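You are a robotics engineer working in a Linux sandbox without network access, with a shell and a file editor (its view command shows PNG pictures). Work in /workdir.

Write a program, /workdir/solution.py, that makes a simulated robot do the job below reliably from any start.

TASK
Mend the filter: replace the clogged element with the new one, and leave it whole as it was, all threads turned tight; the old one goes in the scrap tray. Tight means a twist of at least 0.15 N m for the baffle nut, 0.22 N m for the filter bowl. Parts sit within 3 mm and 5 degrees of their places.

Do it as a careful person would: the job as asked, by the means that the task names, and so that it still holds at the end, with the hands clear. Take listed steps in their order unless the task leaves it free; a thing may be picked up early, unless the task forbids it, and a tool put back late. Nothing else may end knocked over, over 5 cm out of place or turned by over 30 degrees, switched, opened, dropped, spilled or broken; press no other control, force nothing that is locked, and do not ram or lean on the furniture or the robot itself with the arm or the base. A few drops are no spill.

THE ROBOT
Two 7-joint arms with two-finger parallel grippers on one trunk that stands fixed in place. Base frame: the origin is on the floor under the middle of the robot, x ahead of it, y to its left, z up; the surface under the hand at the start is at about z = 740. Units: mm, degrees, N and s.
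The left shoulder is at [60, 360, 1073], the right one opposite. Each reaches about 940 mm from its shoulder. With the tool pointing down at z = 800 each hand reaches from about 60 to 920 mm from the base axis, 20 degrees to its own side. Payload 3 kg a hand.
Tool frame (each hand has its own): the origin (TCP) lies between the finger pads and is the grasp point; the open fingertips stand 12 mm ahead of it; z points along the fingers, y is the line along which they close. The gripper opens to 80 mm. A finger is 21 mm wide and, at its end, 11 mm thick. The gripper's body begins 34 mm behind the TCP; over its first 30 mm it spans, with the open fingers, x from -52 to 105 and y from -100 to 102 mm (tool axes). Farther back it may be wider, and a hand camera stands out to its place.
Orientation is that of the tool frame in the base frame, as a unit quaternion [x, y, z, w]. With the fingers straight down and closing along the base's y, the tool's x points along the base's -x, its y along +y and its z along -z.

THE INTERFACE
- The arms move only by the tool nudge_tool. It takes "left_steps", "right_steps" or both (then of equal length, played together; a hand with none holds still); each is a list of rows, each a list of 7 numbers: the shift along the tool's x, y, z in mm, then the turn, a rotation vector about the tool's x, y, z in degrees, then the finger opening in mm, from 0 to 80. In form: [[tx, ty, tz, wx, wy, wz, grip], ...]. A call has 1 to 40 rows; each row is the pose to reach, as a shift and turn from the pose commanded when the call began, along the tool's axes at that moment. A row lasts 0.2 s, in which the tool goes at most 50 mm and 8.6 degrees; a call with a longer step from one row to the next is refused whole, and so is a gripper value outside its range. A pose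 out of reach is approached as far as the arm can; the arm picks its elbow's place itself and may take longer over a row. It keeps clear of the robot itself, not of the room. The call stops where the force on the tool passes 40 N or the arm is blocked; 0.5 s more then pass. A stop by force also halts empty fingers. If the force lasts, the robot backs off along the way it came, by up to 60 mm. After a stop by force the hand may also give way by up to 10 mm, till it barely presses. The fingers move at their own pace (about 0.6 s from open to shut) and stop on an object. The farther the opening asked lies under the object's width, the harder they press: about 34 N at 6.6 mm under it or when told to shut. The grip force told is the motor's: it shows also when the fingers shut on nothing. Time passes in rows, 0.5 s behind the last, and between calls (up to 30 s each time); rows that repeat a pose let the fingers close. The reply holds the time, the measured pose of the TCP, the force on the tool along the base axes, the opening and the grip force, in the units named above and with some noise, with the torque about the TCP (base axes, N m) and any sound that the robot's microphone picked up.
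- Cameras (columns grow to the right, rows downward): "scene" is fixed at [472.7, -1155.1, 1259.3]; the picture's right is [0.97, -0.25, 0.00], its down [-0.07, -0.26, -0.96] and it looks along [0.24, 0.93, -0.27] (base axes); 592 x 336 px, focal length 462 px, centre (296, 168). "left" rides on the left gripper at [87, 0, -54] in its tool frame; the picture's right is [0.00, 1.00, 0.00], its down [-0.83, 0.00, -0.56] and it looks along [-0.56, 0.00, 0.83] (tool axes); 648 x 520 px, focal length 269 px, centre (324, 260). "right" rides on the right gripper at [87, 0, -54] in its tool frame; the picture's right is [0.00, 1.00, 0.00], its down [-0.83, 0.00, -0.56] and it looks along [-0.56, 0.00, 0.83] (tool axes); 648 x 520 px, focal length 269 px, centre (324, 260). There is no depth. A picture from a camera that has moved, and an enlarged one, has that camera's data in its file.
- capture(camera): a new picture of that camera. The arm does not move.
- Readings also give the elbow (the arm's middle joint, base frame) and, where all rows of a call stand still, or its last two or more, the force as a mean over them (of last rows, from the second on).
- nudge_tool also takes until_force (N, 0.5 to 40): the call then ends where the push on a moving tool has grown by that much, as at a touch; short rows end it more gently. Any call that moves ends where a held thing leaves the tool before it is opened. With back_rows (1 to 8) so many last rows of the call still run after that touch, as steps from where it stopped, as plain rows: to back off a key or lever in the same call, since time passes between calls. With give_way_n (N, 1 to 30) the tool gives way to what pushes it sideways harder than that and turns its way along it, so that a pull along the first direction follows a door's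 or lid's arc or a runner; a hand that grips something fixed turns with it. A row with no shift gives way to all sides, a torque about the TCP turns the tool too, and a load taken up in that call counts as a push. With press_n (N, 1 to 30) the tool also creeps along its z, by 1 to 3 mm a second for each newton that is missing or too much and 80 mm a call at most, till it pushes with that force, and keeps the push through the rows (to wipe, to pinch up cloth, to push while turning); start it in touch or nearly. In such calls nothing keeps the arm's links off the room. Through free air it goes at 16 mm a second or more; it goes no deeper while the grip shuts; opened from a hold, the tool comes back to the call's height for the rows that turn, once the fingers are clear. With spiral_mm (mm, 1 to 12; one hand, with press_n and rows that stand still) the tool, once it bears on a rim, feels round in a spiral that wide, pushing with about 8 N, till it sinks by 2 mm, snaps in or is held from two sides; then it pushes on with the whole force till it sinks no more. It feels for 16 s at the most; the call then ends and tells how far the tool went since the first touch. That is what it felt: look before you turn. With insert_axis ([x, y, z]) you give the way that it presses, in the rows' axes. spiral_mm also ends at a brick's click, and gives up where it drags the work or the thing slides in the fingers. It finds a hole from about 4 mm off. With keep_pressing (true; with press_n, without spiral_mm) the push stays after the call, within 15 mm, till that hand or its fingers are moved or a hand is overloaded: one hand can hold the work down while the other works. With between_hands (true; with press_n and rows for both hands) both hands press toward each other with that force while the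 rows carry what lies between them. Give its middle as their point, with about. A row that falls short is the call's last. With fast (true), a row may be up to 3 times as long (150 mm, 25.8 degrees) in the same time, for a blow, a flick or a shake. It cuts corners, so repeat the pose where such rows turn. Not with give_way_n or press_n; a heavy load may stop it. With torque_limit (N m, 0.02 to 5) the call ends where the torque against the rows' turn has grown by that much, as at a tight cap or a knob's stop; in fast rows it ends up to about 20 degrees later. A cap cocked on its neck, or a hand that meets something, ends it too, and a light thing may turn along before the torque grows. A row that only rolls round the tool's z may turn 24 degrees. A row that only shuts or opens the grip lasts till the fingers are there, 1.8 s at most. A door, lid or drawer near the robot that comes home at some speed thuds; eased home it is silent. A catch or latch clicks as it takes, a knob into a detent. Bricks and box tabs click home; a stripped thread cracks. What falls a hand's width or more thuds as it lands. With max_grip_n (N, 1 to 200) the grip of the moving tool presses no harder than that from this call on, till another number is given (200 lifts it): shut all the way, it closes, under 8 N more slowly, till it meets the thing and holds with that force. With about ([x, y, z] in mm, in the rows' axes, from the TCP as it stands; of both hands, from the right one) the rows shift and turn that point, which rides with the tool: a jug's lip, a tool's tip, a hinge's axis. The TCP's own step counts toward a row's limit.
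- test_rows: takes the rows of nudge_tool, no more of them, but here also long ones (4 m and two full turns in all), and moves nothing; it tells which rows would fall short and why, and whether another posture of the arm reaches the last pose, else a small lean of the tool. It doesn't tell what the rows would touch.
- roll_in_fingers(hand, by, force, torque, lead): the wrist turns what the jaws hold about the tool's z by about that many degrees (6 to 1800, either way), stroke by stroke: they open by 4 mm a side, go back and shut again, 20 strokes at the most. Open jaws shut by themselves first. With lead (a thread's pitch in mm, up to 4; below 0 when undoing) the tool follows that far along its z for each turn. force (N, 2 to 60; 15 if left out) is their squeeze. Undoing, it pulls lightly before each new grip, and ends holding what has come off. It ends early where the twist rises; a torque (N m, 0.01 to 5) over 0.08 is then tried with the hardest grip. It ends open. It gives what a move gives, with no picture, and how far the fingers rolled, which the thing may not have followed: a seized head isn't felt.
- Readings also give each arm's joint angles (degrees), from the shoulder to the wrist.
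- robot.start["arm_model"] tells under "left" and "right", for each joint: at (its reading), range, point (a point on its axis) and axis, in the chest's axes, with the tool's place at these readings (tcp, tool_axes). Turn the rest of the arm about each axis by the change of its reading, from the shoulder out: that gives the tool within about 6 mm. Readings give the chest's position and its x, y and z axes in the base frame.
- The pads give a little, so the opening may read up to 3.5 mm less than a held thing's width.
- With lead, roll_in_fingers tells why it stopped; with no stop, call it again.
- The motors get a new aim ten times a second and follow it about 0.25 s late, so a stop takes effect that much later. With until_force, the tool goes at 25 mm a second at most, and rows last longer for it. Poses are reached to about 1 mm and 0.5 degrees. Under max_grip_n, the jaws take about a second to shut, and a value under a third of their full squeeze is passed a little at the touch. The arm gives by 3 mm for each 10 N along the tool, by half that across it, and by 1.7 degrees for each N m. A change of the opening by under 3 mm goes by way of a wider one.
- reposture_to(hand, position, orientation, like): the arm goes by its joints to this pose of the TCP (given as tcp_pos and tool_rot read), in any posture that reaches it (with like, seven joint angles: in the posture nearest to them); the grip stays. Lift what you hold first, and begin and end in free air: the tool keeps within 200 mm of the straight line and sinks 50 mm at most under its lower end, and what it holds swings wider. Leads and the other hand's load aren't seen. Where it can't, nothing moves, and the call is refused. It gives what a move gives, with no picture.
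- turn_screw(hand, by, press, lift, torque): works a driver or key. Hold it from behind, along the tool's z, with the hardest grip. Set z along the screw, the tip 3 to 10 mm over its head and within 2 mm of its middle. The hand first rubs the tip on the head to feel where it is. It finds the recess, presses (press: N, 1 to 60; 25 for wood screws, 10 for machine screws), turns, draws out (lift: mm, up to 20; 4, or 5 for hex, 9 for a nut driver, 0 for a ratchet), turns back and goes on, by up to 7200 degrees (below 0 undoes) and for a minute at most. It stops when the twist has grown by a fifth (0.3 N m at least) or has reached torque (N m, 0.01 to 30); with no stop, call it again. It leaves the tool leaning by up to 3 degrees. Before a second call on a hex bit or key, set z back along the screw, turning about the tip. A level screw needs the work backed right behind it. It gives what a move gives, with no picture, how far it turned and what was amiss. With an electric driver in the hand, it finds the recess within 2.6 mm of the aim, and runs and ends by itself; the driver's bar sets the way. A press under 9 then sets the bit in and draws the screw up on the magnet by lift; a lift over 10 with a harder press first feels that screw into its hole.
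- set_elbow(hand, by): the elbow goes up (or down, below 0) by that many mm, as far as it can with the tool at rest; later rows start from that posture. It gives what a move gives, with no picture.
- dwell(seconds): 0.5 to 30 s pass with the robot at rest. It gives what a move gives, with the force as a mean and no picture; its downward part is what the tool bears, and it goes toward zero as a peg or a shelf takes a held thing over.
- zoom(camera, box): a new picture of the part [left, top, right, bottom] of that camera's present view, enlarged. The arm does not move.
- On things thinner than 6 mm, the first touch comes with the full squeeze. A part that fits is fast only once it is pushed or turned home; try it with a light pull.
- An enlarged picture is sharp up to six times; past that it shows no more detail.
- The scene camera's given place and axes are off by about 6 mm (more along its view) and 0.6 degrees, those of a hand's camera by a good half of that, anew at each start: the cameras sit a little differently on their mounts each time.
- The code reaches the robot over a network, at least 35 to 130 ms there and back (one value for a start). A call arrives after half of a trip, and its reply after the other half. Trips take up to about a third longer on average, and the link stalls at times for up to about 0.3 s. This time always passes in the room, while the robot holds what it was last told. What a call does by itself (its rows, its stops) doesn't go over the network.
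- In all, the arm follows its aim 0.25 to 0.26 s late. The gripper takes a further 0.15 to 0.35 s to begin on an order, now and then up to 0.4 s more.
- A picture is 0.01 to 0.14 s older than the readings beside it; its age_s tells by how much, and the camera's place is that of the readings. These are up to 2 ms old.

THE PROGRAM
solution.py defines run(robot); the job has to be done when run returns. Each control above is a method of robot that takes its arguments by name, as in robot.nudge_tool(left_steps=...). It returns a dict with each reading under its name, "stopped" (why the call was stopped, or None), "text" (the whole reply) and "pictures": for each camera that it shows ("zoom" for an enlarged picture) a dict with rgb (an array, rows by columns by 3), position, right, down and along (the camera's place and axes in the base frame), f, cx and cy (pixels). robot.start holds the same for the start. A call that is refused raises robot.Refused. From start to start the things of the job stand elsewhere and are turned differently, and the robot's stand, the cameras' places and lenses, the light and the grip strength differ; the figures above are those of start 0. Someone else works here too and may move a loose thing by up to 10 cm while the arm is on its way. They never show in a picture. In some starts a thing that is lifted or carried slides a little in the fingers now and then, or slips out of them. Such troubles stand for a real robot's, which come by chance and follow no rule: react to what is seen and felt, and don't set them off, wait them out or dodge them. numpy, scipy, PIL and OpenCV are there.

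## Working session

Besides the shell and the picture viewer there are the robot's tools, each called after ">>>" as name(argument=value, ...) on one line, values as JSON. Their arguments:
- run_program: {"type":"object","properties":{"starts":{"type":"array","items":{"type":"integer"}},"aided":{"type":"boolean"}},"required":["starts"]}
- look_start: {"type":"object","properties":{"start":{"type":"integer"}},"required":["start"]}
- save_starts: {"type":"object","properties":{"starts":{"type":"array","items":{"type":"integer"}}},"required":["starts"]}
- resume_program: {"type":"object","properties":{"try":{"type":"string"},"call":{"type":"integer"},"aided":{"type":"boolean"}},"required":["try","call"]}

Start 0 reads:
clock: 0.0
left_tcp_pos: [589.8, 188.1, 1059.4]
left_tool_rot: [0.0, 1.0, 0.0, 0.0]
left_wrist_force: [0.6, -0.1, -0.6]
left_wrist_torque: [0.0, 0.01, -0.02]
left_grip_width: 79.8
left_gripper_force: 0.1
left_joint angles: [12.3, 2.2, 5.8, 117.6, -0.2, 60.3, 18.2]
left_elbow: [149.8, 331.5, 1383.2]
right_tcp_pos: [524.6, -300.0, 1078.4]
right_tool_rot: [0.0, 1.0, 0.0, 0.0]
right_wrist_force: [-0.4, -0.2, -0.1]
right_wrist_torque: [-0.01, 0.04, -0.01]
right_grip_width: 80.0
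right_gripper_force: 0.0
right_joint angles: [3.1, -13.8, 4.0, 132.7, 1.1, 61.0, 6.5]
right_elbow: [62.0, -353.1, 1399.6]
chest position: [-0.3, -0.5, 1072.1]
chest axes: [[1.0, 0.0, 0.0], [0.0, 1.0, 0.0], [0.0, 0.0, 1.0]]
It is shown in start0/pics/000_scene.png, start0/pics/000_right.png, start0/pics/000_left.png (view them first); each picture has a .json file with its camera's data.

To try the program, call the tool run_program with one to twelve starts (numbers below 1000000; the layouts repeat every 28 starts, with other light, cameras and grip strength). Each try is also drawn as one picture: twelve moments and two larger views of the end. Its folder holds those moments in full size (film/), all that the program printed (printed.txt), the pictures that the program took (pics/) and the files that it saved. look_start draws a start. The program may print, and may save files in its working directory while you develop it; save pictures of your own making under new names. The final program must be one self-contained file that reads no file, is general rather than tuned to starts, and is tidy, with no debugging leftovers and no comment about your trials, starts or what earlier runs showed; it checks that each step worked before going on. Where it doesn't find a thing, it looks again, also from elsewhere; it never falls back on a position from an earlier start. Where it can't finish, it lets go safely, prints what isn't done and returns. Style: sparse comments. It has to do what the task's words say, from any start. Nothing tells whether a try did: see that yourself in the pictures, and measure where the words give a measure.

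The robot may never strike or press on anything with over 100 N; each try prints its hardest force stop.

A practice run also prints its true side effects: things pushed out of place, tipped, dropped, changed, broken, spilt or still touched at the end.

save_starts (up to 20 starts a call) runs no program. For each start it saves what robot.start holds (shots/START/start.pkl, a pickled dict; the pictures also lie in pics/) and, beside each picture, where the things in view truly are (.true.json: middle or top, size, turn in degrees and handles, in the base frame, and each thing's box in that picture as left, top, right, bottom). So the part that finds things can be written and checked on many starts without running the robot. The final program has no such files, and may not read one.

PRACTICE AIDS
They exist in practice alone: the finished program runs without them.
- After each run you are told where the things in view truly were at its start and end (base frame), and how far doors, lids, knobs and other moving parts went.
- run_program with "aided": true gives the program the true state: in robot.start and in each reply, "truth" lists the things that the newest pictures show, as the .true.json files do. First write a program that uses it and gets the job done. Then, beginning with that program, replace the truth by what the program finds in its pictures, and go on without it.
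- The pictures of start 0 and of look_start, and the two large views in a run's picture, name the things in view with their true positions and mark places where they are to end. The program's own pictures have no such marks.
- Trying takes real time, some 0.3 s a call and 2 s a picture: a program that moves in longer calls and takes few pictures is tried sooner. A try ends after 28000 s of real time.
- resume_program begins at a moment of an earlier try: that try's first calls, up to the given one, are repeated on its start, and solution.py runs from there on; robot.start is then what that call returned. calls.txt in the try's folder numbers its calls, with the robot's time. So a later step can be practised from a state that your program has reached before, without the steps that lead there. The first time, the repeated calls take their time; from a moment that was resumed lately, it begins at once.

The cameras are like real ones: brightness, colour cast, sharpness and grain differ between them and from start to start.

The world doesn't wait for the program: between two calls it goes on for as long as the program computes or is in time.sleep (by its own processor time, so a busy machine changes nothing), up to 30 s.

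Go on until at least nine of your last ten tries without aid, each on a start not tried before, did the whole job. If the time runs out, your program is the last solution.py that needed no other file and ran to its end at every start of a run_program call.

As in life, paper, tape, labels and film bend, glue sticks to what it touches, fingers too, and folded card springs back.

```bash
cd /workdir; ls -laR . | head -50; cat start0/pics/*.json; nproc; free -g
```

```text
.:
total 16
drwxr-xr-x  4 agent agent 4096 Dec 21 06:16 .
drwxr-xr-x 22 root  root  4096 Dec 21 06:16 ..
drwxr-xr-x  2 agent agent 4096 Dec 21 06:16 pics
drwxr-xr-x  3 agent agent 4096 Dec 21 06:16 start0

./pics:
total 8
drwxr-xr-x 2 agent agent 4096 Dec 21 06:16 .
drwxr-xr-x 4 agent agent 4096 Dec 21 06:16 ..

./start0:
total 12
drwxr-xr-x 3 agent agent 4096 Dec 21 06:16 .
drwxr-xr-x 4 agent agent 4096 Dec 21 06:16 ..
drwxr-xr-x 2 agent agent 4096 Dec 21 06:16 pics

./start0/pics:
total 1072
drwxr-xr-x 2 agent agent   4096 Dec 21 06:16 .
drwxr-xr-x 3 agent agent   4096 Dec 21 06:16 ..
-rw-r--r-- 1 agent agent    194 Jan  1  1970 000_left.json
-rw-r--r-- 1 agent agent 381910 Jan  1  1970 000_left.png
-rw-r--r-- 1 agent agent    195 Jan  1  1970 000_right.json
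-rw-r--r-- 1 agent agent 422911 Jan  1  1970 000_right.png
-rw-r--r-- 1 agent agent    198 Jan  1  1970 000_scene.json
-rw-r--r-- 1 agent agent 263998 Jan  1  1970 000_scene.png
{"position": [502.7, 189.0, 1114.2], "right": [-0.0006, 1.0, -0.0003], "down": [0.8277, 0.0006, 0.5612], "along": [0.5612, 0.0001, -0.8277], "f": 269.4, "cx": 324.0, "cy": 260.0, "age_s": 0.048}{"position": [439.8, -299.3, 1131.6], "right": [0.002, 1.0, -0.0002], "down": [0.8275, -0.0015, 0.5613], "along": [0.5613, -0.0013, -0.8275], "f": 269.4, "cx": 324.0, "cy": 260.0, "age_s": 0.028}{"position": [472.7, -1155.1, 1259.3], "right": [0.9685, -0.2491, 0.0], "down": [-0.0681, -0.2649, -0.9619], "along": [0.2396, 0.9315, -0.2735], "f": 461.6, "cx": 296.0, "cy": 168.0, "age_s": 0.053}2
               total        used        free      shared  buff/cache   available
Mem:               3           0           3           0           0           3
Swap:              0           0           0
```

View /workdir/start0/pics/000_scene.png

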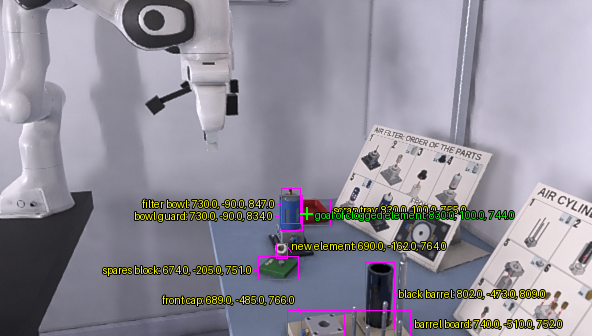

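View /workdir/start0/pics/000_right.png

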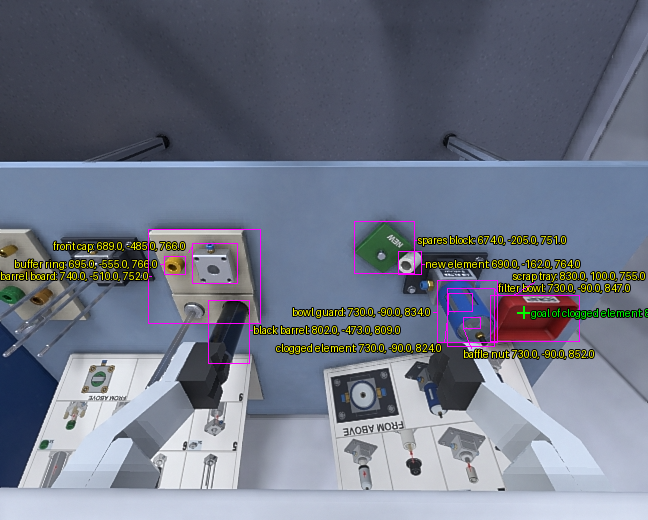

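View /workdir/start0/pics/000_left.png

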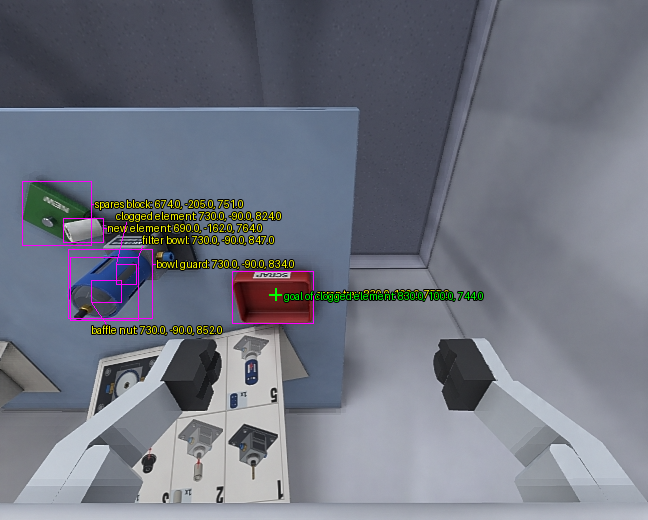

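>>> save_starts(starts=[0,1,2,3,4,5,6,7,8,9,10,11,12,13])

```text
shots/0: start.pkl, pics/000_scene.true.json, pics/000_right.true.json, pics/000_left.true.json
shots/1: start.pkl, pics/000_scene.true.json, pics/000_right.true.json, pics/000_left.true.json
shots/2: start.pkl, pics/000_scene.true.json, pics/000_right.true.json, pics/000_left.true.json
shots/3: start.pkl, pics/000_scene.true.json, pics/000_right.true.json, pics/000_left.true.json
shots/4: start.pkl, pics/000_scene.true.json, pics/000_right.true.json, pics/000_left.true.json
shots/5: start.pkl, pics/000_scene.true.json, pics/000_right.true.json, pics/000_left.true.json
shots/6: start.pkl, pics/000_scene.true.json, pics/000_right.true.json, pics/000_left.true.json
shots/7: start.pkl, pics/000_scene.true.json, pics/000_right.true.json, pics/000_left.true.json
shots/8: start.pkl, pics/000_scene.true.json, pics/000_right.true.json, pics/000_left.true.json
shots/9: start.pkl, pics/000_scene.true.json, pics/000_right.true.json, pics/000_left.true.json
shots/10: start.pkl, pics/000_scene.true.json, pics/000_right.true.json, pics/000_left.true.json
shots/11: start.pkl, pics/000_scene.true.json, pics/000_right.true.json, pics/000_left.true.json
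shots/12: start.pkl, pics/000_scene.true.json, pics/000_right.true.json, pics/000_left.true.json
shots/13: start.pkl, pics/000_scene.true.json, pics/000_right.true.json, pics/000_left.true.json
```

```bash
cd /workdir; ls -R shots | head -30; for f in shots/0/pics/*.true.json; do echo $f; cat $f; echo; done; python3 -c "
import pickle
d=pickle.load(open('shots/0/start.pkl','rb'))
for k,v in d.items():
    if k!='pictures': print(k,':',v)
"; python3 -V; python3 -c "import cv2,scipy,numpy;print(cv2.__version__,scipy.__version__,numpy.__version__)"; pip list 2>/dev/null
```

```text
shots:
0
1
10
11
12
13
2
3
4
5
6
7
8
9

shots/0:
pics
start.pkl

shots/0/pics:
000_left.json
000_left.png
000_left.true.json
000_right.json
000_right.png
000_right.true.json
000_scene.json
000_scene.png
000_scene.true.json
shots/0/pics/000_left.true.json
{"time_s": 0.0, "things": [{"name": "new element", "centre": [690.0, -162.0, 764.0], "size": [27.0, 27.0, 36.0], "yaw": -51.0, "tilt": 37, "foot_top_z": [738.0, 790.0], "box": [63, 218, 103, 242]}, {"name": "baffle nut", "centre": [730.0, -90.0, 852.0], "size": [33.0, 33.0, 19.0], "yaw": -90.0, "tilt": 0, "foot_top_z": [842.0, 861.0], "box": [91, 280, 121, 302]}, {"name": "filter bowl", "centre": [730.0, -90.0, 847.0], "size": [48.0, 48.0, 102.0], "yaw": -90.0, "tilt": 0, "foot_top_z": [796.0, 898.0], "box": [70, 257, 138, 320]}, {"name": "bowl guard", "centre": [730.0, -90.0, 834.0], "size": [57.0, 57.0, 76.0], "yaw": -90.0, "tilt": 0, "foot_top_z": [796.0, 872.0], "box": [68, 249, 152, 318]}, {"name": "clogged element", "centre": [730.0, -90.0, 824.0], "size": [27.0, 27.0, 36.0], "yaw": -90.0, "tilt": 0, "foot_top_z": [806.0, 842.0], "box": [116, 264, 136, 284]}, {"name": "flt scrap", "top": [830.0, 100.0, 744.0], "size": [122.0, 92.0], "yaw":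 -90.0}, {"name": "spares block", "centre": [674.0, -205.0, 751.0], "size": [70.0, 70.0, 23.0], "yaw": -130.0, "tilt": 0, "foot_top_z": [740.0, 763.0], "box": [22, 181, 91, 245]}, {"name": "front cap", "centre": [689.0, -485.0, 766.0], "size": [56.0, 69.0, 28.0], "yaw": -90.0, "tilt": 0, "foot_top_z": [752.0, 780.0]}, {"name": "scrap tray", "centre": [830.0, 100.0, 755.0], "size": [130.0, 100.0, 30.0], "yaw": -90.0, "tilt": 0, "foot_top_z": [740.0, 770.0], "box": [232, 271, 313, 323]}, {"name": "black barrel", "centre": [802.0, -473.0, 809.0], "size": [47.0, 47.0, 118.0], "yaw": 0.0, "tilt": 0, "foot_top_z": [750.0, 868.0]}, {"name": "buffer ring", "centre": [695.0, -555.0, 766.0], "size": [28.0, 28.0, 16.0], "yaw": 0.0, "tilt": 0, "foot_top_z": [758.0, 774.0]}, {"name": "barrel board", "centre": [740.0, -510.0, 752.0], "size": [150.0, 200.0, 24.0], "yaw": -90.0, "tilt": 0, "foot_top_z": [740.0, 764.0]}]}
shots/0/pics/000_right.true.json
{"time_s": 0.0, "things": [{"name": "new element", "centre": [690.0, -162.0, 764.0], "size": [27.0, 27.0, 36.0], "yaw": -51.0, "tilt": 37, "foot_top_z": [738.0, 790.0], "box": [398, 251, 421, 274]}, {"name": "baffle nut", "centre": [730.0, -90.0, 852.0], "size": [33.0, 33.0, 19.0], "yaw": -90.0, "tilt": 0, "foot_top_z": [842.0, 861.0], "box": [463, 317, 480, 328]}, {"name": "filter bowl", "centre": [730.0, -90.0, 847.0], "size": [48.0, 48.0, 102.0], "yaw": -90.0, "tilt": 0, "foot_top_z": [796.0, 898.0], "box": [447, 288, 494, 346]}, {"name": "bowl guard", "centre": [730.0, -90.0, 834.0], "size": [57.0, 57.0, 76.0], "yaw": -90.0, "tilt": 0, "foot_top_z": [796.0, 872.0], "box": [437, 280, 497, 342]}, {"name": "clogged element", "centre": [730.0, -90.0, 824.0], "size": [27.0, 27.0, 36.0], "yaw": -90.0, "tilt": 0, "foot_top_z": [806.0, 842.0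], "box": [448, 293, 472, 311]}, {"name": "flt scrap", "top": [830.0, 100.0, 744.0], "size": [122.0, 92.0], "yaw": -90.0}, {"name": "spares block", "centre": [674.0, -205.0, 751.0], "size": [70.0, 70.0, 23.0], "yaw": -130.0, "tilt": 0, "foot_top_z": [740.0, 763.0], "box": [354, 221, 414, 273]}, {"name": "front cap", "centre": [689.0, -485.0, 766.0], "size": [56.0, 69.0, 28.0], "yaw": -90.0, "tilt": 0, "foot_top_z": [752.0, 780.0], "box": [192, 243, 237, 283]}, {"name": "scrap tray", "centre": [830.0, 100.0, 755.0], "size": [130.0, 100.0, 30.0], "yaw": -90.0, "tilt": 0, "foot_top_z": [740.0, 770.0], "box": [490, 295, 579, 341]}, {"name": "black barrel", "centre": [802.0, -473.0, 809.0], "size": [47.0, 47.0, 118.0], "yaw": 0.0, "tilt": 0, "foot_top_z": [750.0, 868.0], "box": [208, 300, 249, 363]}, {"name": "buffer ring", "centre": [695.0, -555.0, 766.0], "size": [28.0, 28.0, 16.0], "yaw": 0.0, "tilt": 0, "foot_top_z": [758.0, 774.0], "box": [164, 256, 185, 274]}, {"name": "barrel board", "centre": [740.0, -510.0, 752.0], "size": [150.0, 200.0, 24.0], "yaw": -90.0, "tilt": 0, "foot_top_z": [740.0, 764.0], "box": [148, 229, 260, 323]}]}
shots/0/pics/000_scene.true.json
{"time_s": 0.0, "things": [{"name": "new element", "centre": [690.0, -162.0, 764.0], "size": [27.0, 27.0, 36.0], "yaw": -51.0, "tilt": 37, "foot_top_z": [738.0, 790.0], "box": [276, 243, 287, 258]}, {"name": "baffle nut", "centre": [730.0, -90.0, 852.0], "size": [33.0, 33.0, 19.0], "yaw": -90.0, "tilt": 0, "foot_top_z": [842.0, 861.0]}, {"name": "filter bowl", "centre": [730.0, -90.0, 847.0], "size": [48.0, 48.0, 102.0], "yaw": -90.0, "tilt": 0, "foot_top_z": [796.0, 898.0], "box": [281, 188, 300, 223]}, {"name": "bowl guard", "centre": [730.0, -90.0, 834.0], "size": [57.0, 57.0, 76.0], "yaw": -90.0, "tilt": 0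, "foot_top_z": [796.0, 872.0], "box": [279, 195, 302, 230]}, {"name": "clogged element", "centre": [730.0, -90.0, 824.0], "size": [27.0, 27.0, 36.0], "yaw": -90.0, "tilt": 0, "foot_top_z": [806.0, 842.0]}, {"name": "flt scrap", "top": [830.0, 100.0, 744.0], "size": [122.0, 92.0], "yaw": -90.0}, {"name": "spares block", "centre": [674.0, -205.0, 751.0], "size": [70.0, 70.0, 23.0], "yaw": -130.0, "tilt": 0, "foot_top_z": [740.0, 763.0], "box": [258, 256, 298, 279]}, {"name": "front cap", "centre": [689.0, -485.0, 766.0], "size": [56.0, 69.0, 28.0], "yaw": -90.0, "tilt": 0, "foot_top_z": [752.0, 780.0], "box": [301, 313, 344, 336]}, {"name": "scrap tray", "centre": [830.0, 100.0, 755.0], "size": [130.0, 100.0, 30.0], "yaw": -90.0, "tilt": 0, "foot_top_z": [740.0, 770.0], "box": [301, 199, 330, 225]}, {"name": "black barrel", "centre": [802.0, -473.0, 809.0], "size": [47.0, 47.0, 118.0], "yaw": 0.0, "tilt": 0, "foot_top_z": [750.0, 868.0], "box": [365, 262, 394, 329]}, {"name": "buffer ring", "centre": [695.0, -555.0, 766.0], "size": [28.0, 28.0, 16.0], "yaw": 0.0, "tilt": 0, "foot_top_z": [758.0, 774.0]}, {"name": "barrel board", "centre": [740.0, -510.0, 752.0], "size": [150.0, 200.0, 24.0], "yaw": -90.0, "tilt": 0, "foot_top_z": [740.0, 764.0], "box": [287, 310, 410, 336]}]}
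stopped : None
text : clock: 0.0
left_tcp_pos: [589.8, 188.1, 1059.4]
left_tool_rot: [0.0, 1.0, 0.0, 0.0]
left_wrist_force: [0.6, -0.1, -0.6]
left_wrist_torque: [0.0, 0.01, -0.02]
left_grip_width: 79.8
left_gripper_force: 0.1
left_joint angles: [12.3, 2.2, 5.8, 117.6, -0.2, 60.3, 18.2]
left_elbow: [149.8, 331.5, 1383.2]
right_tcp_pos: [524.6, -300.0, 1078.4]
right_tool_rot: [0.0, 1.0, 0.0, 0.0]
right_wrist_force: [-0.4, -0.2, -0.1]
right_wrist_torque: [-0.01, 0.04, -0.01]
right_grip_width: 80.0
right_gripper_force: 0.0
right_joint angles: [3.1, -13.8, 4.0, 132.7, 1.1, 61.0, 6.5]
right_elbow: [62.0, -353.1, 1399.6]
chest position: [-0.3, -0.5, 1072.1]
chest axes: [[1.0, 0.0, 0.0], [0.0, 1.0, 0.0], [0.0, 0.0, 1.0]]
clock : 0.0
left_tcp_pos : [589.8, 188.1, 1059.4]
left_tool_rot : [0.0, 1.0, 0.0, 0.0]
left_wrist_force : [0.6, -0.1, -0.6]
left_wrist_torque : [0.0, 0.01, -0.02]
left_grip_width : 79.8
left_gripper_force : 0.1
left_joint angles : [12.3, 2.2, 5.8, 117.6, -0.2, 60.3, 18.2]
left_elbow : [149.8, 331.5, 1383.2]
right_tcp_pos : [524.6, -300.0, 1078.4]
right_tool_rot : [0.0, 1.0, 0.0, 0.0]
right_wrist_force : [-0.4, -0.2, -0.1]
right_wrist_torque : [-0.01, 0.04, -0.01]
right_grip_width : 80.0
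right_gripper_force : 0.0
right_joint angles : [3.1, -13.8, 4.0, 132.7, 1.1, 61.0, 6.5]
right_elbow : [62.0, -353.1, 1399.6]
chest position : [-0.3, -0.5, 1072.1]
chest axes : [[1.0, 0.0, 0.0], [0.0, 1.0, 0.0], [0.0, 0.0, 1.0]]
Python 3.13.15
4.12.0 1.16.1 2.3.5
```

>>> save_starts(starts=[14,15,16,17,18,19,20,21,22,23,24,25,26,27])

```text
shots/14: start.pkl, pics/000_scene.true.json, pics/000_right.true.json, pics/000_left.true.json
shots/15: start.pkl, pics/000_scene.true.json, pics/000_right.true.json, pics/000_left.true.json
shots/16: start.pkl, pics/000_scene.true.json, pics/000_right.true.json, pics/000_left.true.json
shots/17: start.pkl, pics/000_scene.true.json, pics/000_right.true.json, pics/000_left.true.json
shots/18: start.pkl, pics/000_scene.true.json, pics/000_right.true.json, pics/000_left.true.json
shots/19: start.pkl, pics/000_scene.true.json, pics/000_right.true.json, pics/000_left.true.json
shots/20: start.pkl, pics/000_scene.true.json, pics/000_right.true.json, pics/000_left.true.json
shots/21: start.pkl, pics/000_scene.true.json, pics/000_right.true.json, pics/000_left.true.json
shots/22: start.pkl, pics/000_scene.true.json, pics/000_right.true.json, pics/000_left.true.json
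shots/23: start.pkl, pics/000_scene.true.json, pics/000_right.true.json, pics/000_left.true.json
shots/24: start.pkl, pics/000_scene.true.json, pics/000_right.true.json, pics/000_left.true.json
shots/25: start.pkl, pics/000_scene.true.json, pics/000_right.true.json, pics/000_left.true.json
shots/26: start.pkl, pics/000_scene.true.json, pics/000_right.true.json, pics/000_left.true.json
shots/27: start.pkl, pics/000_scene.true.json, pics/000_right.true.json, pics/000_left.true.json
```

```bash
cd /workdir; cat > tab.py <<'E'
import json,pickle,sys,glob
import numpy as np
for s in range(28):
    th={}
    for f in glob.glob(f'shots/{s}/pics/*.true.json'):
        for t in json.load(open(f))['things']: th[t['name']]=t
    d=pickle.load(open(f'shots/{s}/start.pkl','rb'))
    def g(n):
        t=th.get(n)
        if not t: return '-'
        return f"{[int(x) for x in t.get('centre',t.get('top'))]} y{t['yaw']:.0f} t{t.get('tilt')}"
    print(s,'bowl',g('filter bowl'),'new',g('new element'),'blk',g('spares block'),'tray',g('scrap tray'),'L',d['left_tcp_pos'],'R',d['right_tcp_pos'],d['chest position'])
    print('     ',[ (n,[int(x) for x in t.get('centre',t.get('top'))]) for n,t in th.items() if n not in('filter bowl','new element','spares block','scrap tray','flt scrap','baffle nut','bowl guard','clogged element')], th['filter bowl']['size'], th['new element']['size'])
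E
python3 tab.py; python3 -c "
import pickle
d=pickle.load(open('shots/0/start.pkl','rb'))
print(d.keys())
print(d.get('arm_model'))"
```

```text
0 bowl [730, -90, 847] y-90 t0 new [690, -162, 764] y-51 t37 blk [674, -205, 751] y-130 t0 tray [830, 100, 755] y-90 t0 L [589.8, 188.1, 1059.4] R [524.6, -300.0, 1078.4] [-0.3, -0.5, 1072.1]
      [('front cap', [689, -485, 766]), ('black barrel', [802, -473, 809]), ('buffer ring', [695, -555, 766]), ('barrel board', [740, -510, 752])] [48.0, 48.0, 102.0] [27.0, 27.0, 36.0]
1 bowl [730, -90, 847] y-90 t0 new [701, -2, 758] y-149 t0 blk [820, -270, 751] y-90 t0 tray [830, 100, 755] y-90 t0 L [542.7, 158.0, 1050.3] R [643.2, -257.2, 1122.6] [0.1, 0.1, 1073.7]
      [('black barrel', [802, -473, 809]), ('front cap', [689, -485, 766])] [48.0, 48.0, 102.0] [27.0, 27.0, 36.0]
2 bowl [730, -40, 847] y-90 t0 new [794, -71, 758] y174 t0 blk - tray - L [498.2, 246.9, 1120.6] R [499.8, -189.7, 1118.3] [0.3, -0.4, 1072.1]
      [] [48.0, 48.0, 102.0] [27.0, 27.0, 36.0]
3 bowl [730, -40, 847] y-90 t0 new [888, -249, 758] y47 t0 blk - tray [830, 150, 755] y-90 t0 L [574.4, 222.8, 1053.1] R [454.3, -264.1, 1131.6] [0.5, 0.1, 1073.4]
      [] [48.0, 48.0, 102.0] [27.0, 27.0, 36.0]
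4 bowl [730, -90, 847] y-90 t0 new [796, -113, 758] y-145 t0 blk [820, -270, 751] y-90 t0 tray [830, 100, 755] y-90 t0 L [641.7, 192.1, 1050.6] R [526.1, -245.5, 1080.2] [-1.7, 0.8, 1074.5]
      [('front cap', [689, -485, 766]), ('black barrel', [802, -473, 809])] [48.0, 48.0, 102.0] [27.0, 27.0, 36.0]
5 bowl [730, -90, 847] y-90 t0 new [840, -326, 758] y-15 t0 blk [820, -270, 751] y-90 t0 tray [830, 100, 755] y-90 t0 L [674.5, 137.3, 1116.2] R [579.9, -278.6, 1109.7] [0.5, 0.7, 1072.5]
      [('front cap', [689, -485, 766]), ('black barrel', [802, -473, 809])] [48.0, 48.0, 102.0] [27.0, 27.0, 36.0]
6 bowl [730, -90, 847] y-90 t0 new [666, -64, 758] y-132 t0 blk [820, -270, 751] y-90 t0 tray [830, 100, 755] y-90 t0 L [548.0, 152.0, 1038.7] R [570.6, -344.1, 1112.6] [-0.5, 0.6, 1074.1]
      [('front cap', [689, -485, 766]), ('black barrel', [802, -473, 809]), ('buffer ring', [695, -555, 766]), ('barrel board', [740, -510, 752]), ('piston rod', [802, -552, 843])] [48.0, 48.0, 102.0] [27.0, 27.0, 36.0]
7 bowl [730, 10, 847] y-90 t0 new [907, -214, 758] y-90 t0 blk [820, -170, 751] y-90 t0 tray - L [486.3, 167.0, 1037.5] R [550.7, -270.8, 1065.7] [0.6, 0.1, 1073.3]
      [('front cap', [689, -385, 766]), ('black barrel', [802, -373, 809]), ('buffer ring', [695, -455, 766]), ('barrel board', [740, -410, 752]), ('piston rod', [802, -452, 843])] [48.0, 48.0, 102.0] [27.0, 27.0, 36.0]
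8 bowl [730, -40, 847] y-90 t0 new [727, -239, 758] y-151 t0 blk [820, -220, 751] y-90 t0 tray [830, 150, 755] y-90 t0 L [518.9, 232.0, 1050.1] R [623.2, -286.8, 1098.2] [-0.1, 0.8, 1073.9]
      [('black barrel', [802, -423, 809]), ('front cap', [689, -435, 766]), ('buffer ring', [695, -505, 766]), ('piston rod', [802, -502, 843]), ('barrel board', [740, -460, 752])] [48.0, 48.0, 102.0] [27.0, 27.0, 36.0]
9 bowl [730, -90, 847] y-90 t0 new [741, -171, 758] y120 t0 blk - tray [830, 100, 755] y-90 t0 L [648.3, 166.8, 1043.2] R [494.8, -208.7, 1062.6] [-0.8, -0.0, 1071.8]
      [] [48.0, 48.0, 102.0] [27.0, 27.0, 36.0]
10 bowl [730, -90, 847] y-90 t0 new [810, -181, 772] y45 t0 blk - tray - L [486.3, 211.3, 1067.4] R [604.2, -319.2, 1118.6] [-0.4, -0.1, 1073.1]
      [('front cap', [689, -485, 766]), ('black barrel', [802, -473, 809]), ('buffer ring', [695, -555, 766]), ('barrel board', [740, -510, 752]), ('piston rod', [802, -552, 843])] [48.0, 48.0, 102.0] [27.0, 27.0, 36.0]
11 bowl [730, 10, 847] y-90 t0 new [834, -88, 758] y153 t0 blk [820, -170, 751] y-90 t0 tray [830, 200, 755] y-90 t0 L [597.6, 277.8, 1066.7] R [552.9, -161.3, 1037.8] [-1.2, 0.6, 1073.1]
      [('front cap', [689, -385, 766]), ('black barrel', [802, -373, 809]), ('buffer ring', [695, -455, 766]), ('barrel board', [740, -410, 752]), ('piston rod', [802, -452, 843])] [48.0, 48.0, 102.0] [27.0, 27.0, 36.0]
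12 bowl [730, 10, 847] y-90 t0 new [730, -169, 758] y75 t0 blk - tray - L [501.3, 190.7, 1065.7] R [493.1, -190.2, 1122.8] [-0.2, -0.5, 1073.5]
      [] [48.0, 48.0, 102.0] [27.0, 27.0, 36.0]
13 bowl [730, -90, 847] y-90 t0 new [652, -104, 752] y80 t90 blk [820, -270, 751] y-90 t0 tray [830, 100, 755] y-90 t0 L [558.1, 236.4, 1047.8] R [570.4, -303.0, 1119.4] [-0.1, 0.9, 1072.7]
      [('front cap', [689, -485, 766]), ('black barrel', [802, -473, 809])] [48.0, 48.0, 102.0] [27.0, 27.0, 36.0]
14 bowl [730, 10, 847] y-90 t0 new [815, -52, 758] y-150 t0 blk [820, -170, 751] y-90 t0 tray - L [477.5, 231.4, 1072.3] R [616.0, -255.1, 1072.1] [-0.3, -0.1, 1074.2]
      [('front cap', [689, -385, 766]), ('black barrel', [802, -373, 809]), ('buffer ring', [695, -455, 766]), ('barrel board', [740, -410, 752]), ('piston rod', [802, -452, 843]), ('rear cap', [693, -580, 837])] [48.0, 48.0, 102.0] [27.0, 27.0, 36.0]
15 bowl [730, 10, 847] y-90 t0 new [734, -142, 758] y5 t0 blk [820, -170, 751] y-90 t0 tray - L [584.7, 211.9, 1132.7] R [506.9, -229.7, 1062.7] [0.6, 0.5, 1072.7]
      [('front cap', [689, -385, 766]), ('black barrel', [802, -373, 809]), ('buffer ring', [695, -455, 766]), ('barrel board', [740, -410, 752])] [48.0, 48.0, 102.0] [27.0, 27.0, 36.0]
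16 bowl [730, -40, 847] y-90 t0 new [651, -177, 752] y-111 t90 blk [722, -194, 751] y-116 t0 tray - L [526.9, 144.7, 1129.1] R [478.0, -187.5, 1050.9] [1.1, 0.5, 1073.1]
      [('front cap', [689, -435, 766])] [48.0, 48.0, 102.0] [27.0, 27.0, 36.0]
17 bowl [730, 10, 847] y-90 t0 new [784, -246, 758] y-23 t0 blk - tray - L [616.1, 222.5, 1123.8] R [589.5, -323.6, 1117.1] [1.2, 0.7, 1072.5]
      [('front cap', [689, -385, 766]), ('black barrel', [802, -373, 809]), ('buffer ring', [695, -455, 766]), ('piston rod', [802, -452, 843]), ('barrel board', [740, -410, 752]), ('rear cap', [693, -580, 837])] [48.0, 48.0, 102.0] [27.0, 27.0, 36.0]
18 bowl [730, 10, 847] y-90 t0 new [803, -263, 758] y34 t0 blk [820, -170, 751] y-90 t0 tray - L [499.5, 175.8, 1102.7] R [549.1, -294.4, 1055.0] [0.2, -0.5, 1073.1]
      [('front cap', [689, -385, 766]), ('black barrel', [802, -373, 809]), ('buffer ring', [695, -455, 766]), ('barrel board', [740, -410, 752]), ('piston rod', [802, -452, 843]), ('rear cap', [693, -580, 837])] [48.0, 48.0, 102.0] [27.0, 27.0, 36.0]
19 bowl [730, 10, 847] y-90 t0 new [708, 105, 758] y164 t0 blk [820, -170, 751] y-90 t0 tray [830, -36, 755] y-93 t0 L [601.8, 308.1, 1122.4] R [645.1, -254.1, 1069.4] [1.0, 0.1, 1073.3]
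      [('black barrel', [802, -373, 809]), ('front cap', [689, -385, 766]), ('piston rod', [802, -452, 843]), ('buffer ring', [695, -455, 766]), ('barrel board', [740, -410, 752]), ('rear cap', [693, -580, 837])] [48.0, 48.0, 102.0] [27.0, 27.0, 36.0]
20 bowl [730, -140, 847] y-90 t0 new [685, -62, 758] y-23 t0 blk [820, -320, 751] y-90 t0 tray - L [507.0, 136.5, 1119.0] R [552.8, -327.7, 1107.2] [-0.1, 0.2, 1073.1]
      [('front cap', [689, -535, 766]), ('black barrel', [802, -523, 809])] [48.0, 48.0, 102.0] [27.0, 27.0, 36.0]
21 bowl [730, 10, 847] y-90 t0 new [789, -64, 758] y-96 t0 blk [820, -170, 751] y-90 t0 tray - L [483.7, 252.0, 1128.8] R [549.6, -212.2, 1058.0] [0.6, 0.1, 1072.4]
      [('front cap', [689, -385, 766]), ('black barrel', [802, -373, 809]), ('buffer ring', [695, -455, 766]), ('barrel board', [740, -410, 752]), ('piston rod', [802, -452, 843])] [48.0, 48.0, 102.0] [27.0, 27.0, 36.0]
22 bowl [730, -90, 847] y-90 t0 new [802, -72, 758] y136 t0 blk - tray - L [545.4, 261.4, 1110.7] R [511.5, -272.4, 1099.4] [-0.3, 1.4, 1073.1]
      [('front cap', [689, -485, 766])] [48.0, 48.0, 102.0] [27.0, 27.0, 36.0]
23 bowl [730, -90, 847] y-90 t0 new [802, -124, 758] y155 t0 blk - tray - L [501.1, 134.4, 1143.1] R [476.1, -278.0, 1096.2] [0.8, -0.4, 1072.8]
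      [('front cap', [689, -485, 766])] [48.0, 48.0, 102.0] [27.0, 27.0, 36.0]
24 bowl [730, 10, 847] y-90 t0 new [720, -127, 758] y-61 t0 blk - tray - L [581.6, 264.6, 1141.4] R [633.5, -275.6, 1145.7] [0.9, -0.0, 1074.2]
      [('black barrel', [802, -373, 809]), ('front cap', [689, -385, 766]), ('piston rod', [802, -452, 843]), ('buffer ring', [695, -455, 766]), ('barrel board', [740, -410, 752])] [48.0, 48.0, 102.0] [27.0, 27.0, 36.0]
25 bowl [730, -40, 847] y-90 t0 new [823, -296, 758] y160 t0 blk - tray - L [535.5, 188.8, 1141.7] R [520.2, -228.3, 1125.9] [-0.4, -0.6, 1072.8]
      [('front cap', [689, -435, 766])] [48.0, 48.0, 102.0] [27.0, 27.0, 36.0]
26 bowl [730, -90, 847] y-90 t0 new [731, -207, 772] y-38 t0 blk [754, -233, 751] y-113 t0 tray - L [488.1, 167.4, 1110.8] R [563.1, -325.0, 1068.3] [-0.1, 1.1, 1072.4]
      [('front cap', [689, -485, 766]), ('black barrel', [802, -473, 809]), ('buffer ring', [695, -555, 766]), ('barrel board', [740, -510, 752]), ('piston rod', [802, -552, 843])] [48.0, 48.0, 102.0] [27.0, 27.0, 36.0]
27 bowl [730, -90, 847] y-90 t0 new [830, -171, 758] y-128 t0 blk - tray [830, 100, 755] y-90 t0 L [613.1, 205.4, 1120.2] R [535.9, -238.2, 1131.9] [-0.1, 0.2, 1073.7]
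      [] [48.0, 48.0, 102.0] [27.0, 27.0, 36.0]
dict_keys(['stopped', 'text', 'clock', 'left_tcp_pos', 'left_tool_rot', 'left_wrist_force', 'left_wrist_torque', 'left_grip_width', 'left_gripper_force', 'left_joint angles', 'left_elbow', 'right_tcp_pos', 'right_tool_rot', 'right_wrist_force', 'right_wrist_torque', 'right_grip_width', 'right_gripper_force', 'right_joint angles', 'right_elbow', 'chest position', 'chest axes', 'pictures'])
None
```

```bash
cd /workdir; cat > mont.py <<'E'
import sys,cv2,numpy as np
def mont(files,out,cols,scale=1.0,labels=None):
    ims=[cv2.imread(f) for f in files]
    ims=[cv2.resize(i,None,fx=scale,fy=scale,interpolation=cv2.INTER_AREA if scale<1 else cv2.INTER_CUBIC) for i in ims]
    h=max(i.shape[0] for i in ims);w=max(i.shape[1] for i in ims)
    rows=(len(ims)+cols-1)//cols
    M=np.zeros((rows*h,cols*w,3),np.uint8)
    for k,i in enumerate(ims):
        r,c=divmod(k,cols);M[r*h:r*h+i.shape[0],c*w:c*w+i.shape[1]]=i
        cv2.putText(M,(labels[k] if labels else files[k][-28:]),(c*w+3,r*h+14),cv2.FONT_HERSHEY_SIMPLEX,0.45,(0,255,255),1)
    cv2.imwrite(out,M)
if __name__=='__main__':
    mont(sys.argv[4:],sys.argv[1],int(sys.argv[2]),float(sys.argv[3]))
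E
python3 mont.py /tmp/a.png 3 1 $(for i in 1 2 3 9 10 12 13 16 19 22 26 27; do echo shots/$i/pics/000_scene.png; done); python3 mont.py /tmp/b.png 3 1 $(for i in 1 2 3 10 19 26; do echo shots/$i/pics/000_right.png; done)
```

```text
(no output)
```

View /tmp/a.png

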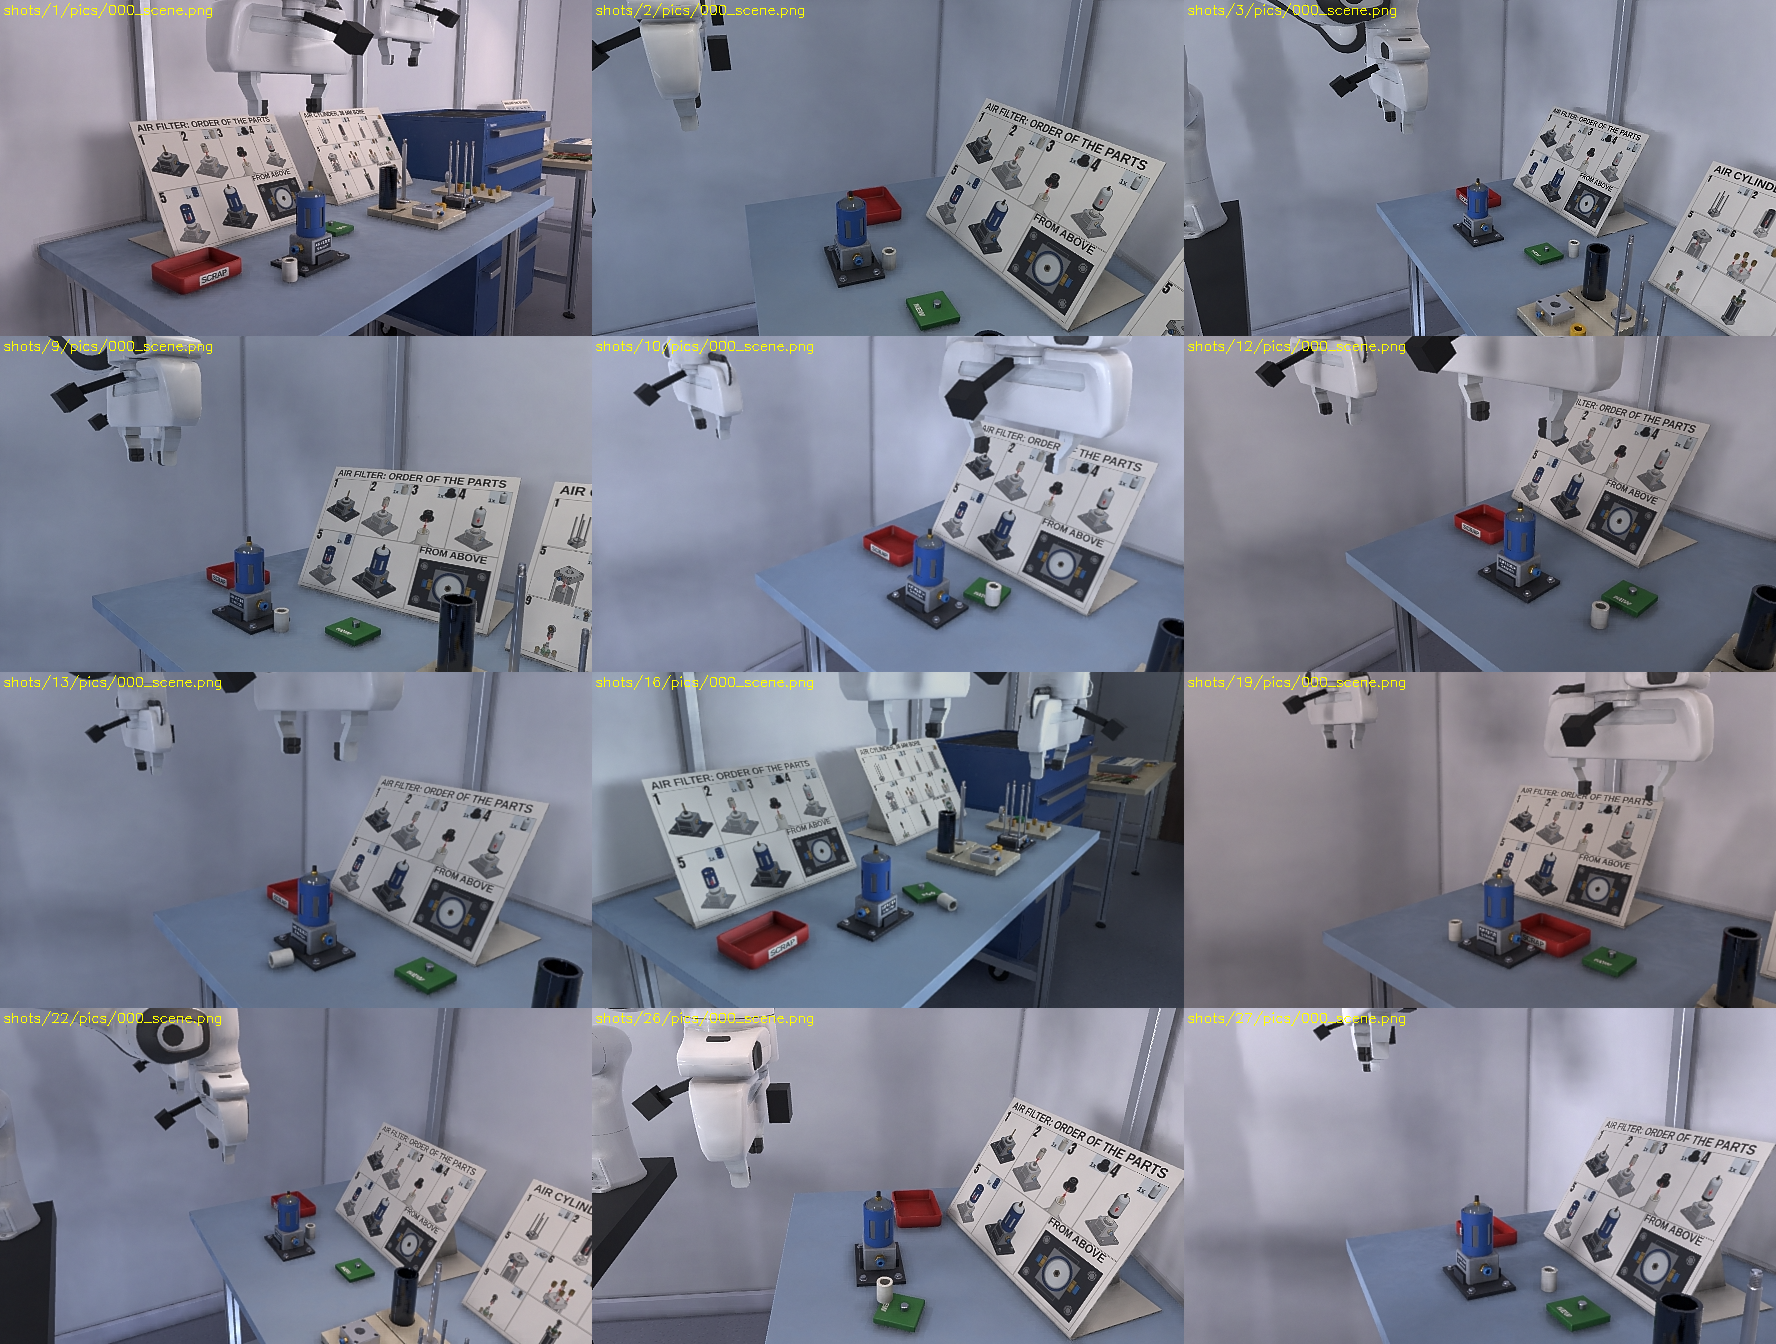

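View /tmp/b.png

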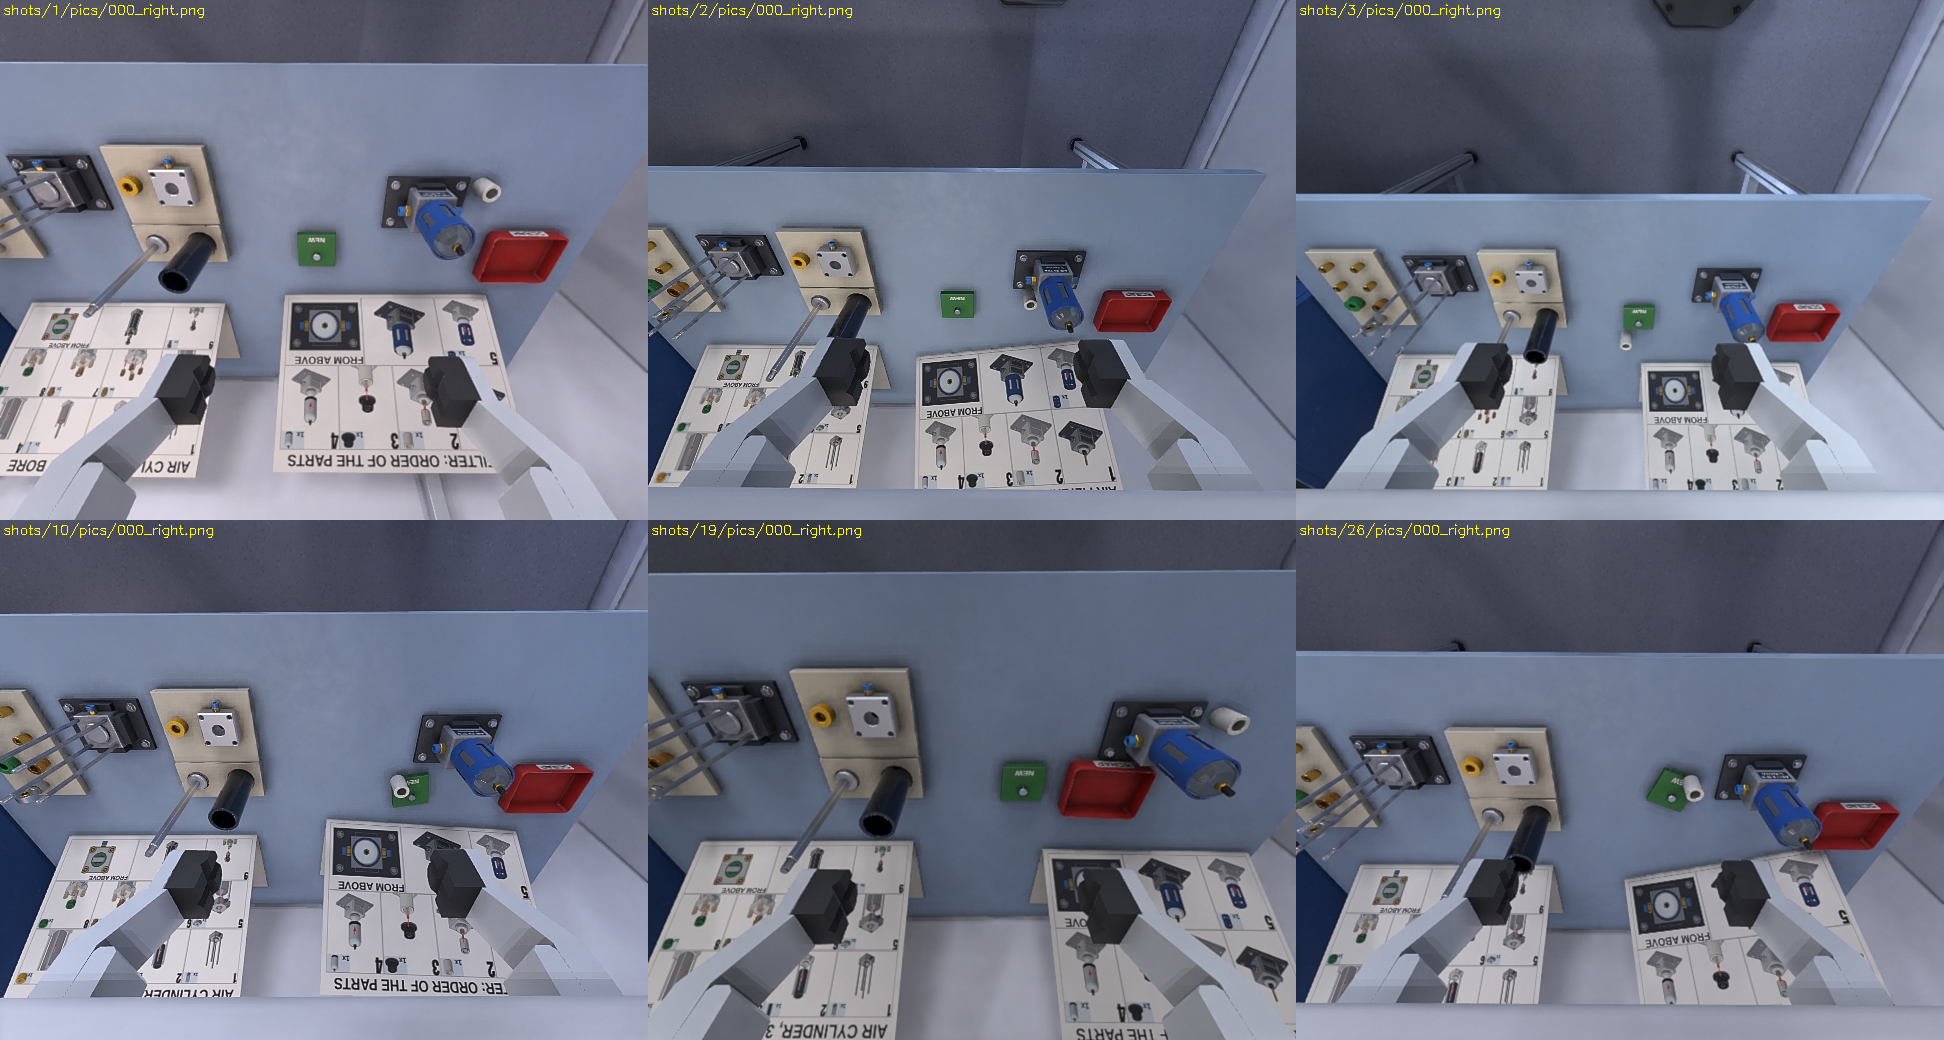

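```bash
cd /workdir; cat > lib0.py <<'E'
import numpy as np, cv2
from scipy.spatial.transform import Rotation as Rot

DOWN = Rot.from_quat([0, 1, 0, 0])

def yawed(deg, pitch=0.0):
    return Rot.from_euler('z', deg, degrees=True) * Rot.from_euler('y', pitch, degrees=True) * DOWN

class Arm:
    def __init__(s, robot, side):
        s.r, s.side = robot, side
        s.last = robot.start
        s.sync(robot.start)
        s.grip = 80.0
    def sync(s, rep):
        s.last = rep
        s.p = np.array(rep[s.side + '_tcp_pos'], float)
        s.R = Rot.from_quat(rep[s.side + '_tool_rot'])
    def rows(s, p, R, grip, step=40.0, turn=8.0):
        d = s.R.inv().apply(np.asarray(p, float) - s.p)
        w = np.degrees((s.R.inv() * R).as_rotvec())
        n = max(1, int(np.ceil(max(np.linalg.norm(d) / step, np.linalg.norm(w) / turn))))
        return [[*map(float, d * k / n), *map(float, w * k / n), float(grip)] for k in range(1, n + 1)]
    def go(s, p=None, R=None, grip=None, step=40.0, turn=8.0, hold=0, **kw):
        p = s.p if p is None else np.asarray(p, float)
        R = s.R if R is None else R
        if grip is not None: s.grip = grip
        rows = s.rows(p, R, s.grip, step, turn)
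        rows += [rows[-1]] * hold
        rep = s.r.nudge_tool(**{s.side + '_steps': rows}, **kw)
        s.last = rep
        if rep['stopped']:
            s.sync(rep)
        else:
            s.p, s.R = p, R
        return rep
    def show(s, tag, rep=None):
        rep = rep or s.last
        k = s.side
        print(tag, 'clk', rep['clock'], 'pos', rep[k+'_tcp_pos'], 'rot', np.round((Rot.from_quat(rep[k+'_tool_rot'])*DOWN.inv()).as_euler('xyz',degrees=True),1), 'F', rep[k+'_wrist_force'], 'T', rep[k+'_wrist_torque'], 'w', rep[k+'_grip_width'], 'gf', rep[k+'_gripper_force'], 'J', rep[k+'_joint angles'], 'stop', rep['stopped'])
        ex=[l for l in rep['text'].split('\n') if not l.startswith(('left_','right_','clock','chest'))]
        if ex: print('    ', ex)

def proj(pic, P):
    d = np.asarray(P, float) - np.array(pic['position'])
    z = d @ np.array(pic['along'])
    return np.stack([pic['cx'] + pic['f'] * (d @ np.array(pic['right'])) / z, pic['cy'] + pic['f'] * (d @ np.array(pic['down'])) / z], -1)
E
cat > e1.py <<'E'
def run(robot):
    print(robot.start.keys()); print(robot.start.get('arm_model')); print(robot.start.get('truth'))
    print([x for x in dir(robot) if not x.startswith('_')])
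    R = Arm(robot, 'right'); L = Arm(robot, 'left')
    robot.zoom(camera='scene', box=[125,105,305,255])
    robot.zoom(camera='scene', box=[255,175,365,280])
    rep=L.go([500,350,1080]); L.show('L'); print(rep['text'], rep['pictures'].keys())
    rep=R.go([640,-90,960], yawed(0,-40)); R.show('a')
    rep=robot.capture(camera='right'); print(rep['text'])
    pic=rep['pictures']['right']
    u,v=proj(pic,[730,-90,820]); print(u,v)
    rep=robot.zoom(camera='right', box=[int(u-90),int(v-90),int(u+90),int(v+90)]); print(rep['text'], {k:(v if k!='rgb' else v.shape) for k,v in rep['pictures']['zoom'].items()})
    rep=R.go([800,-90,1030], yawed(0,-25)); R.show('b')
    rep=robot.capture(camera='right')
    pic=rep['pictures']['right']
    for b in ([120,150,330,340],[320,150,530,340],[120,300,330,490],[320,300,530,490]):
        robot.zoom(camera='right', box=b)
    rep=R.go([730,-90,940], yawed(0,0)); R.show('c')
    rep=robot.capture(camera='right')
    robot.zoom(camera='right', box=[224,120,424,320])
E
cat lib0.py e1.py > solution.py
```

```text
(no output)
```

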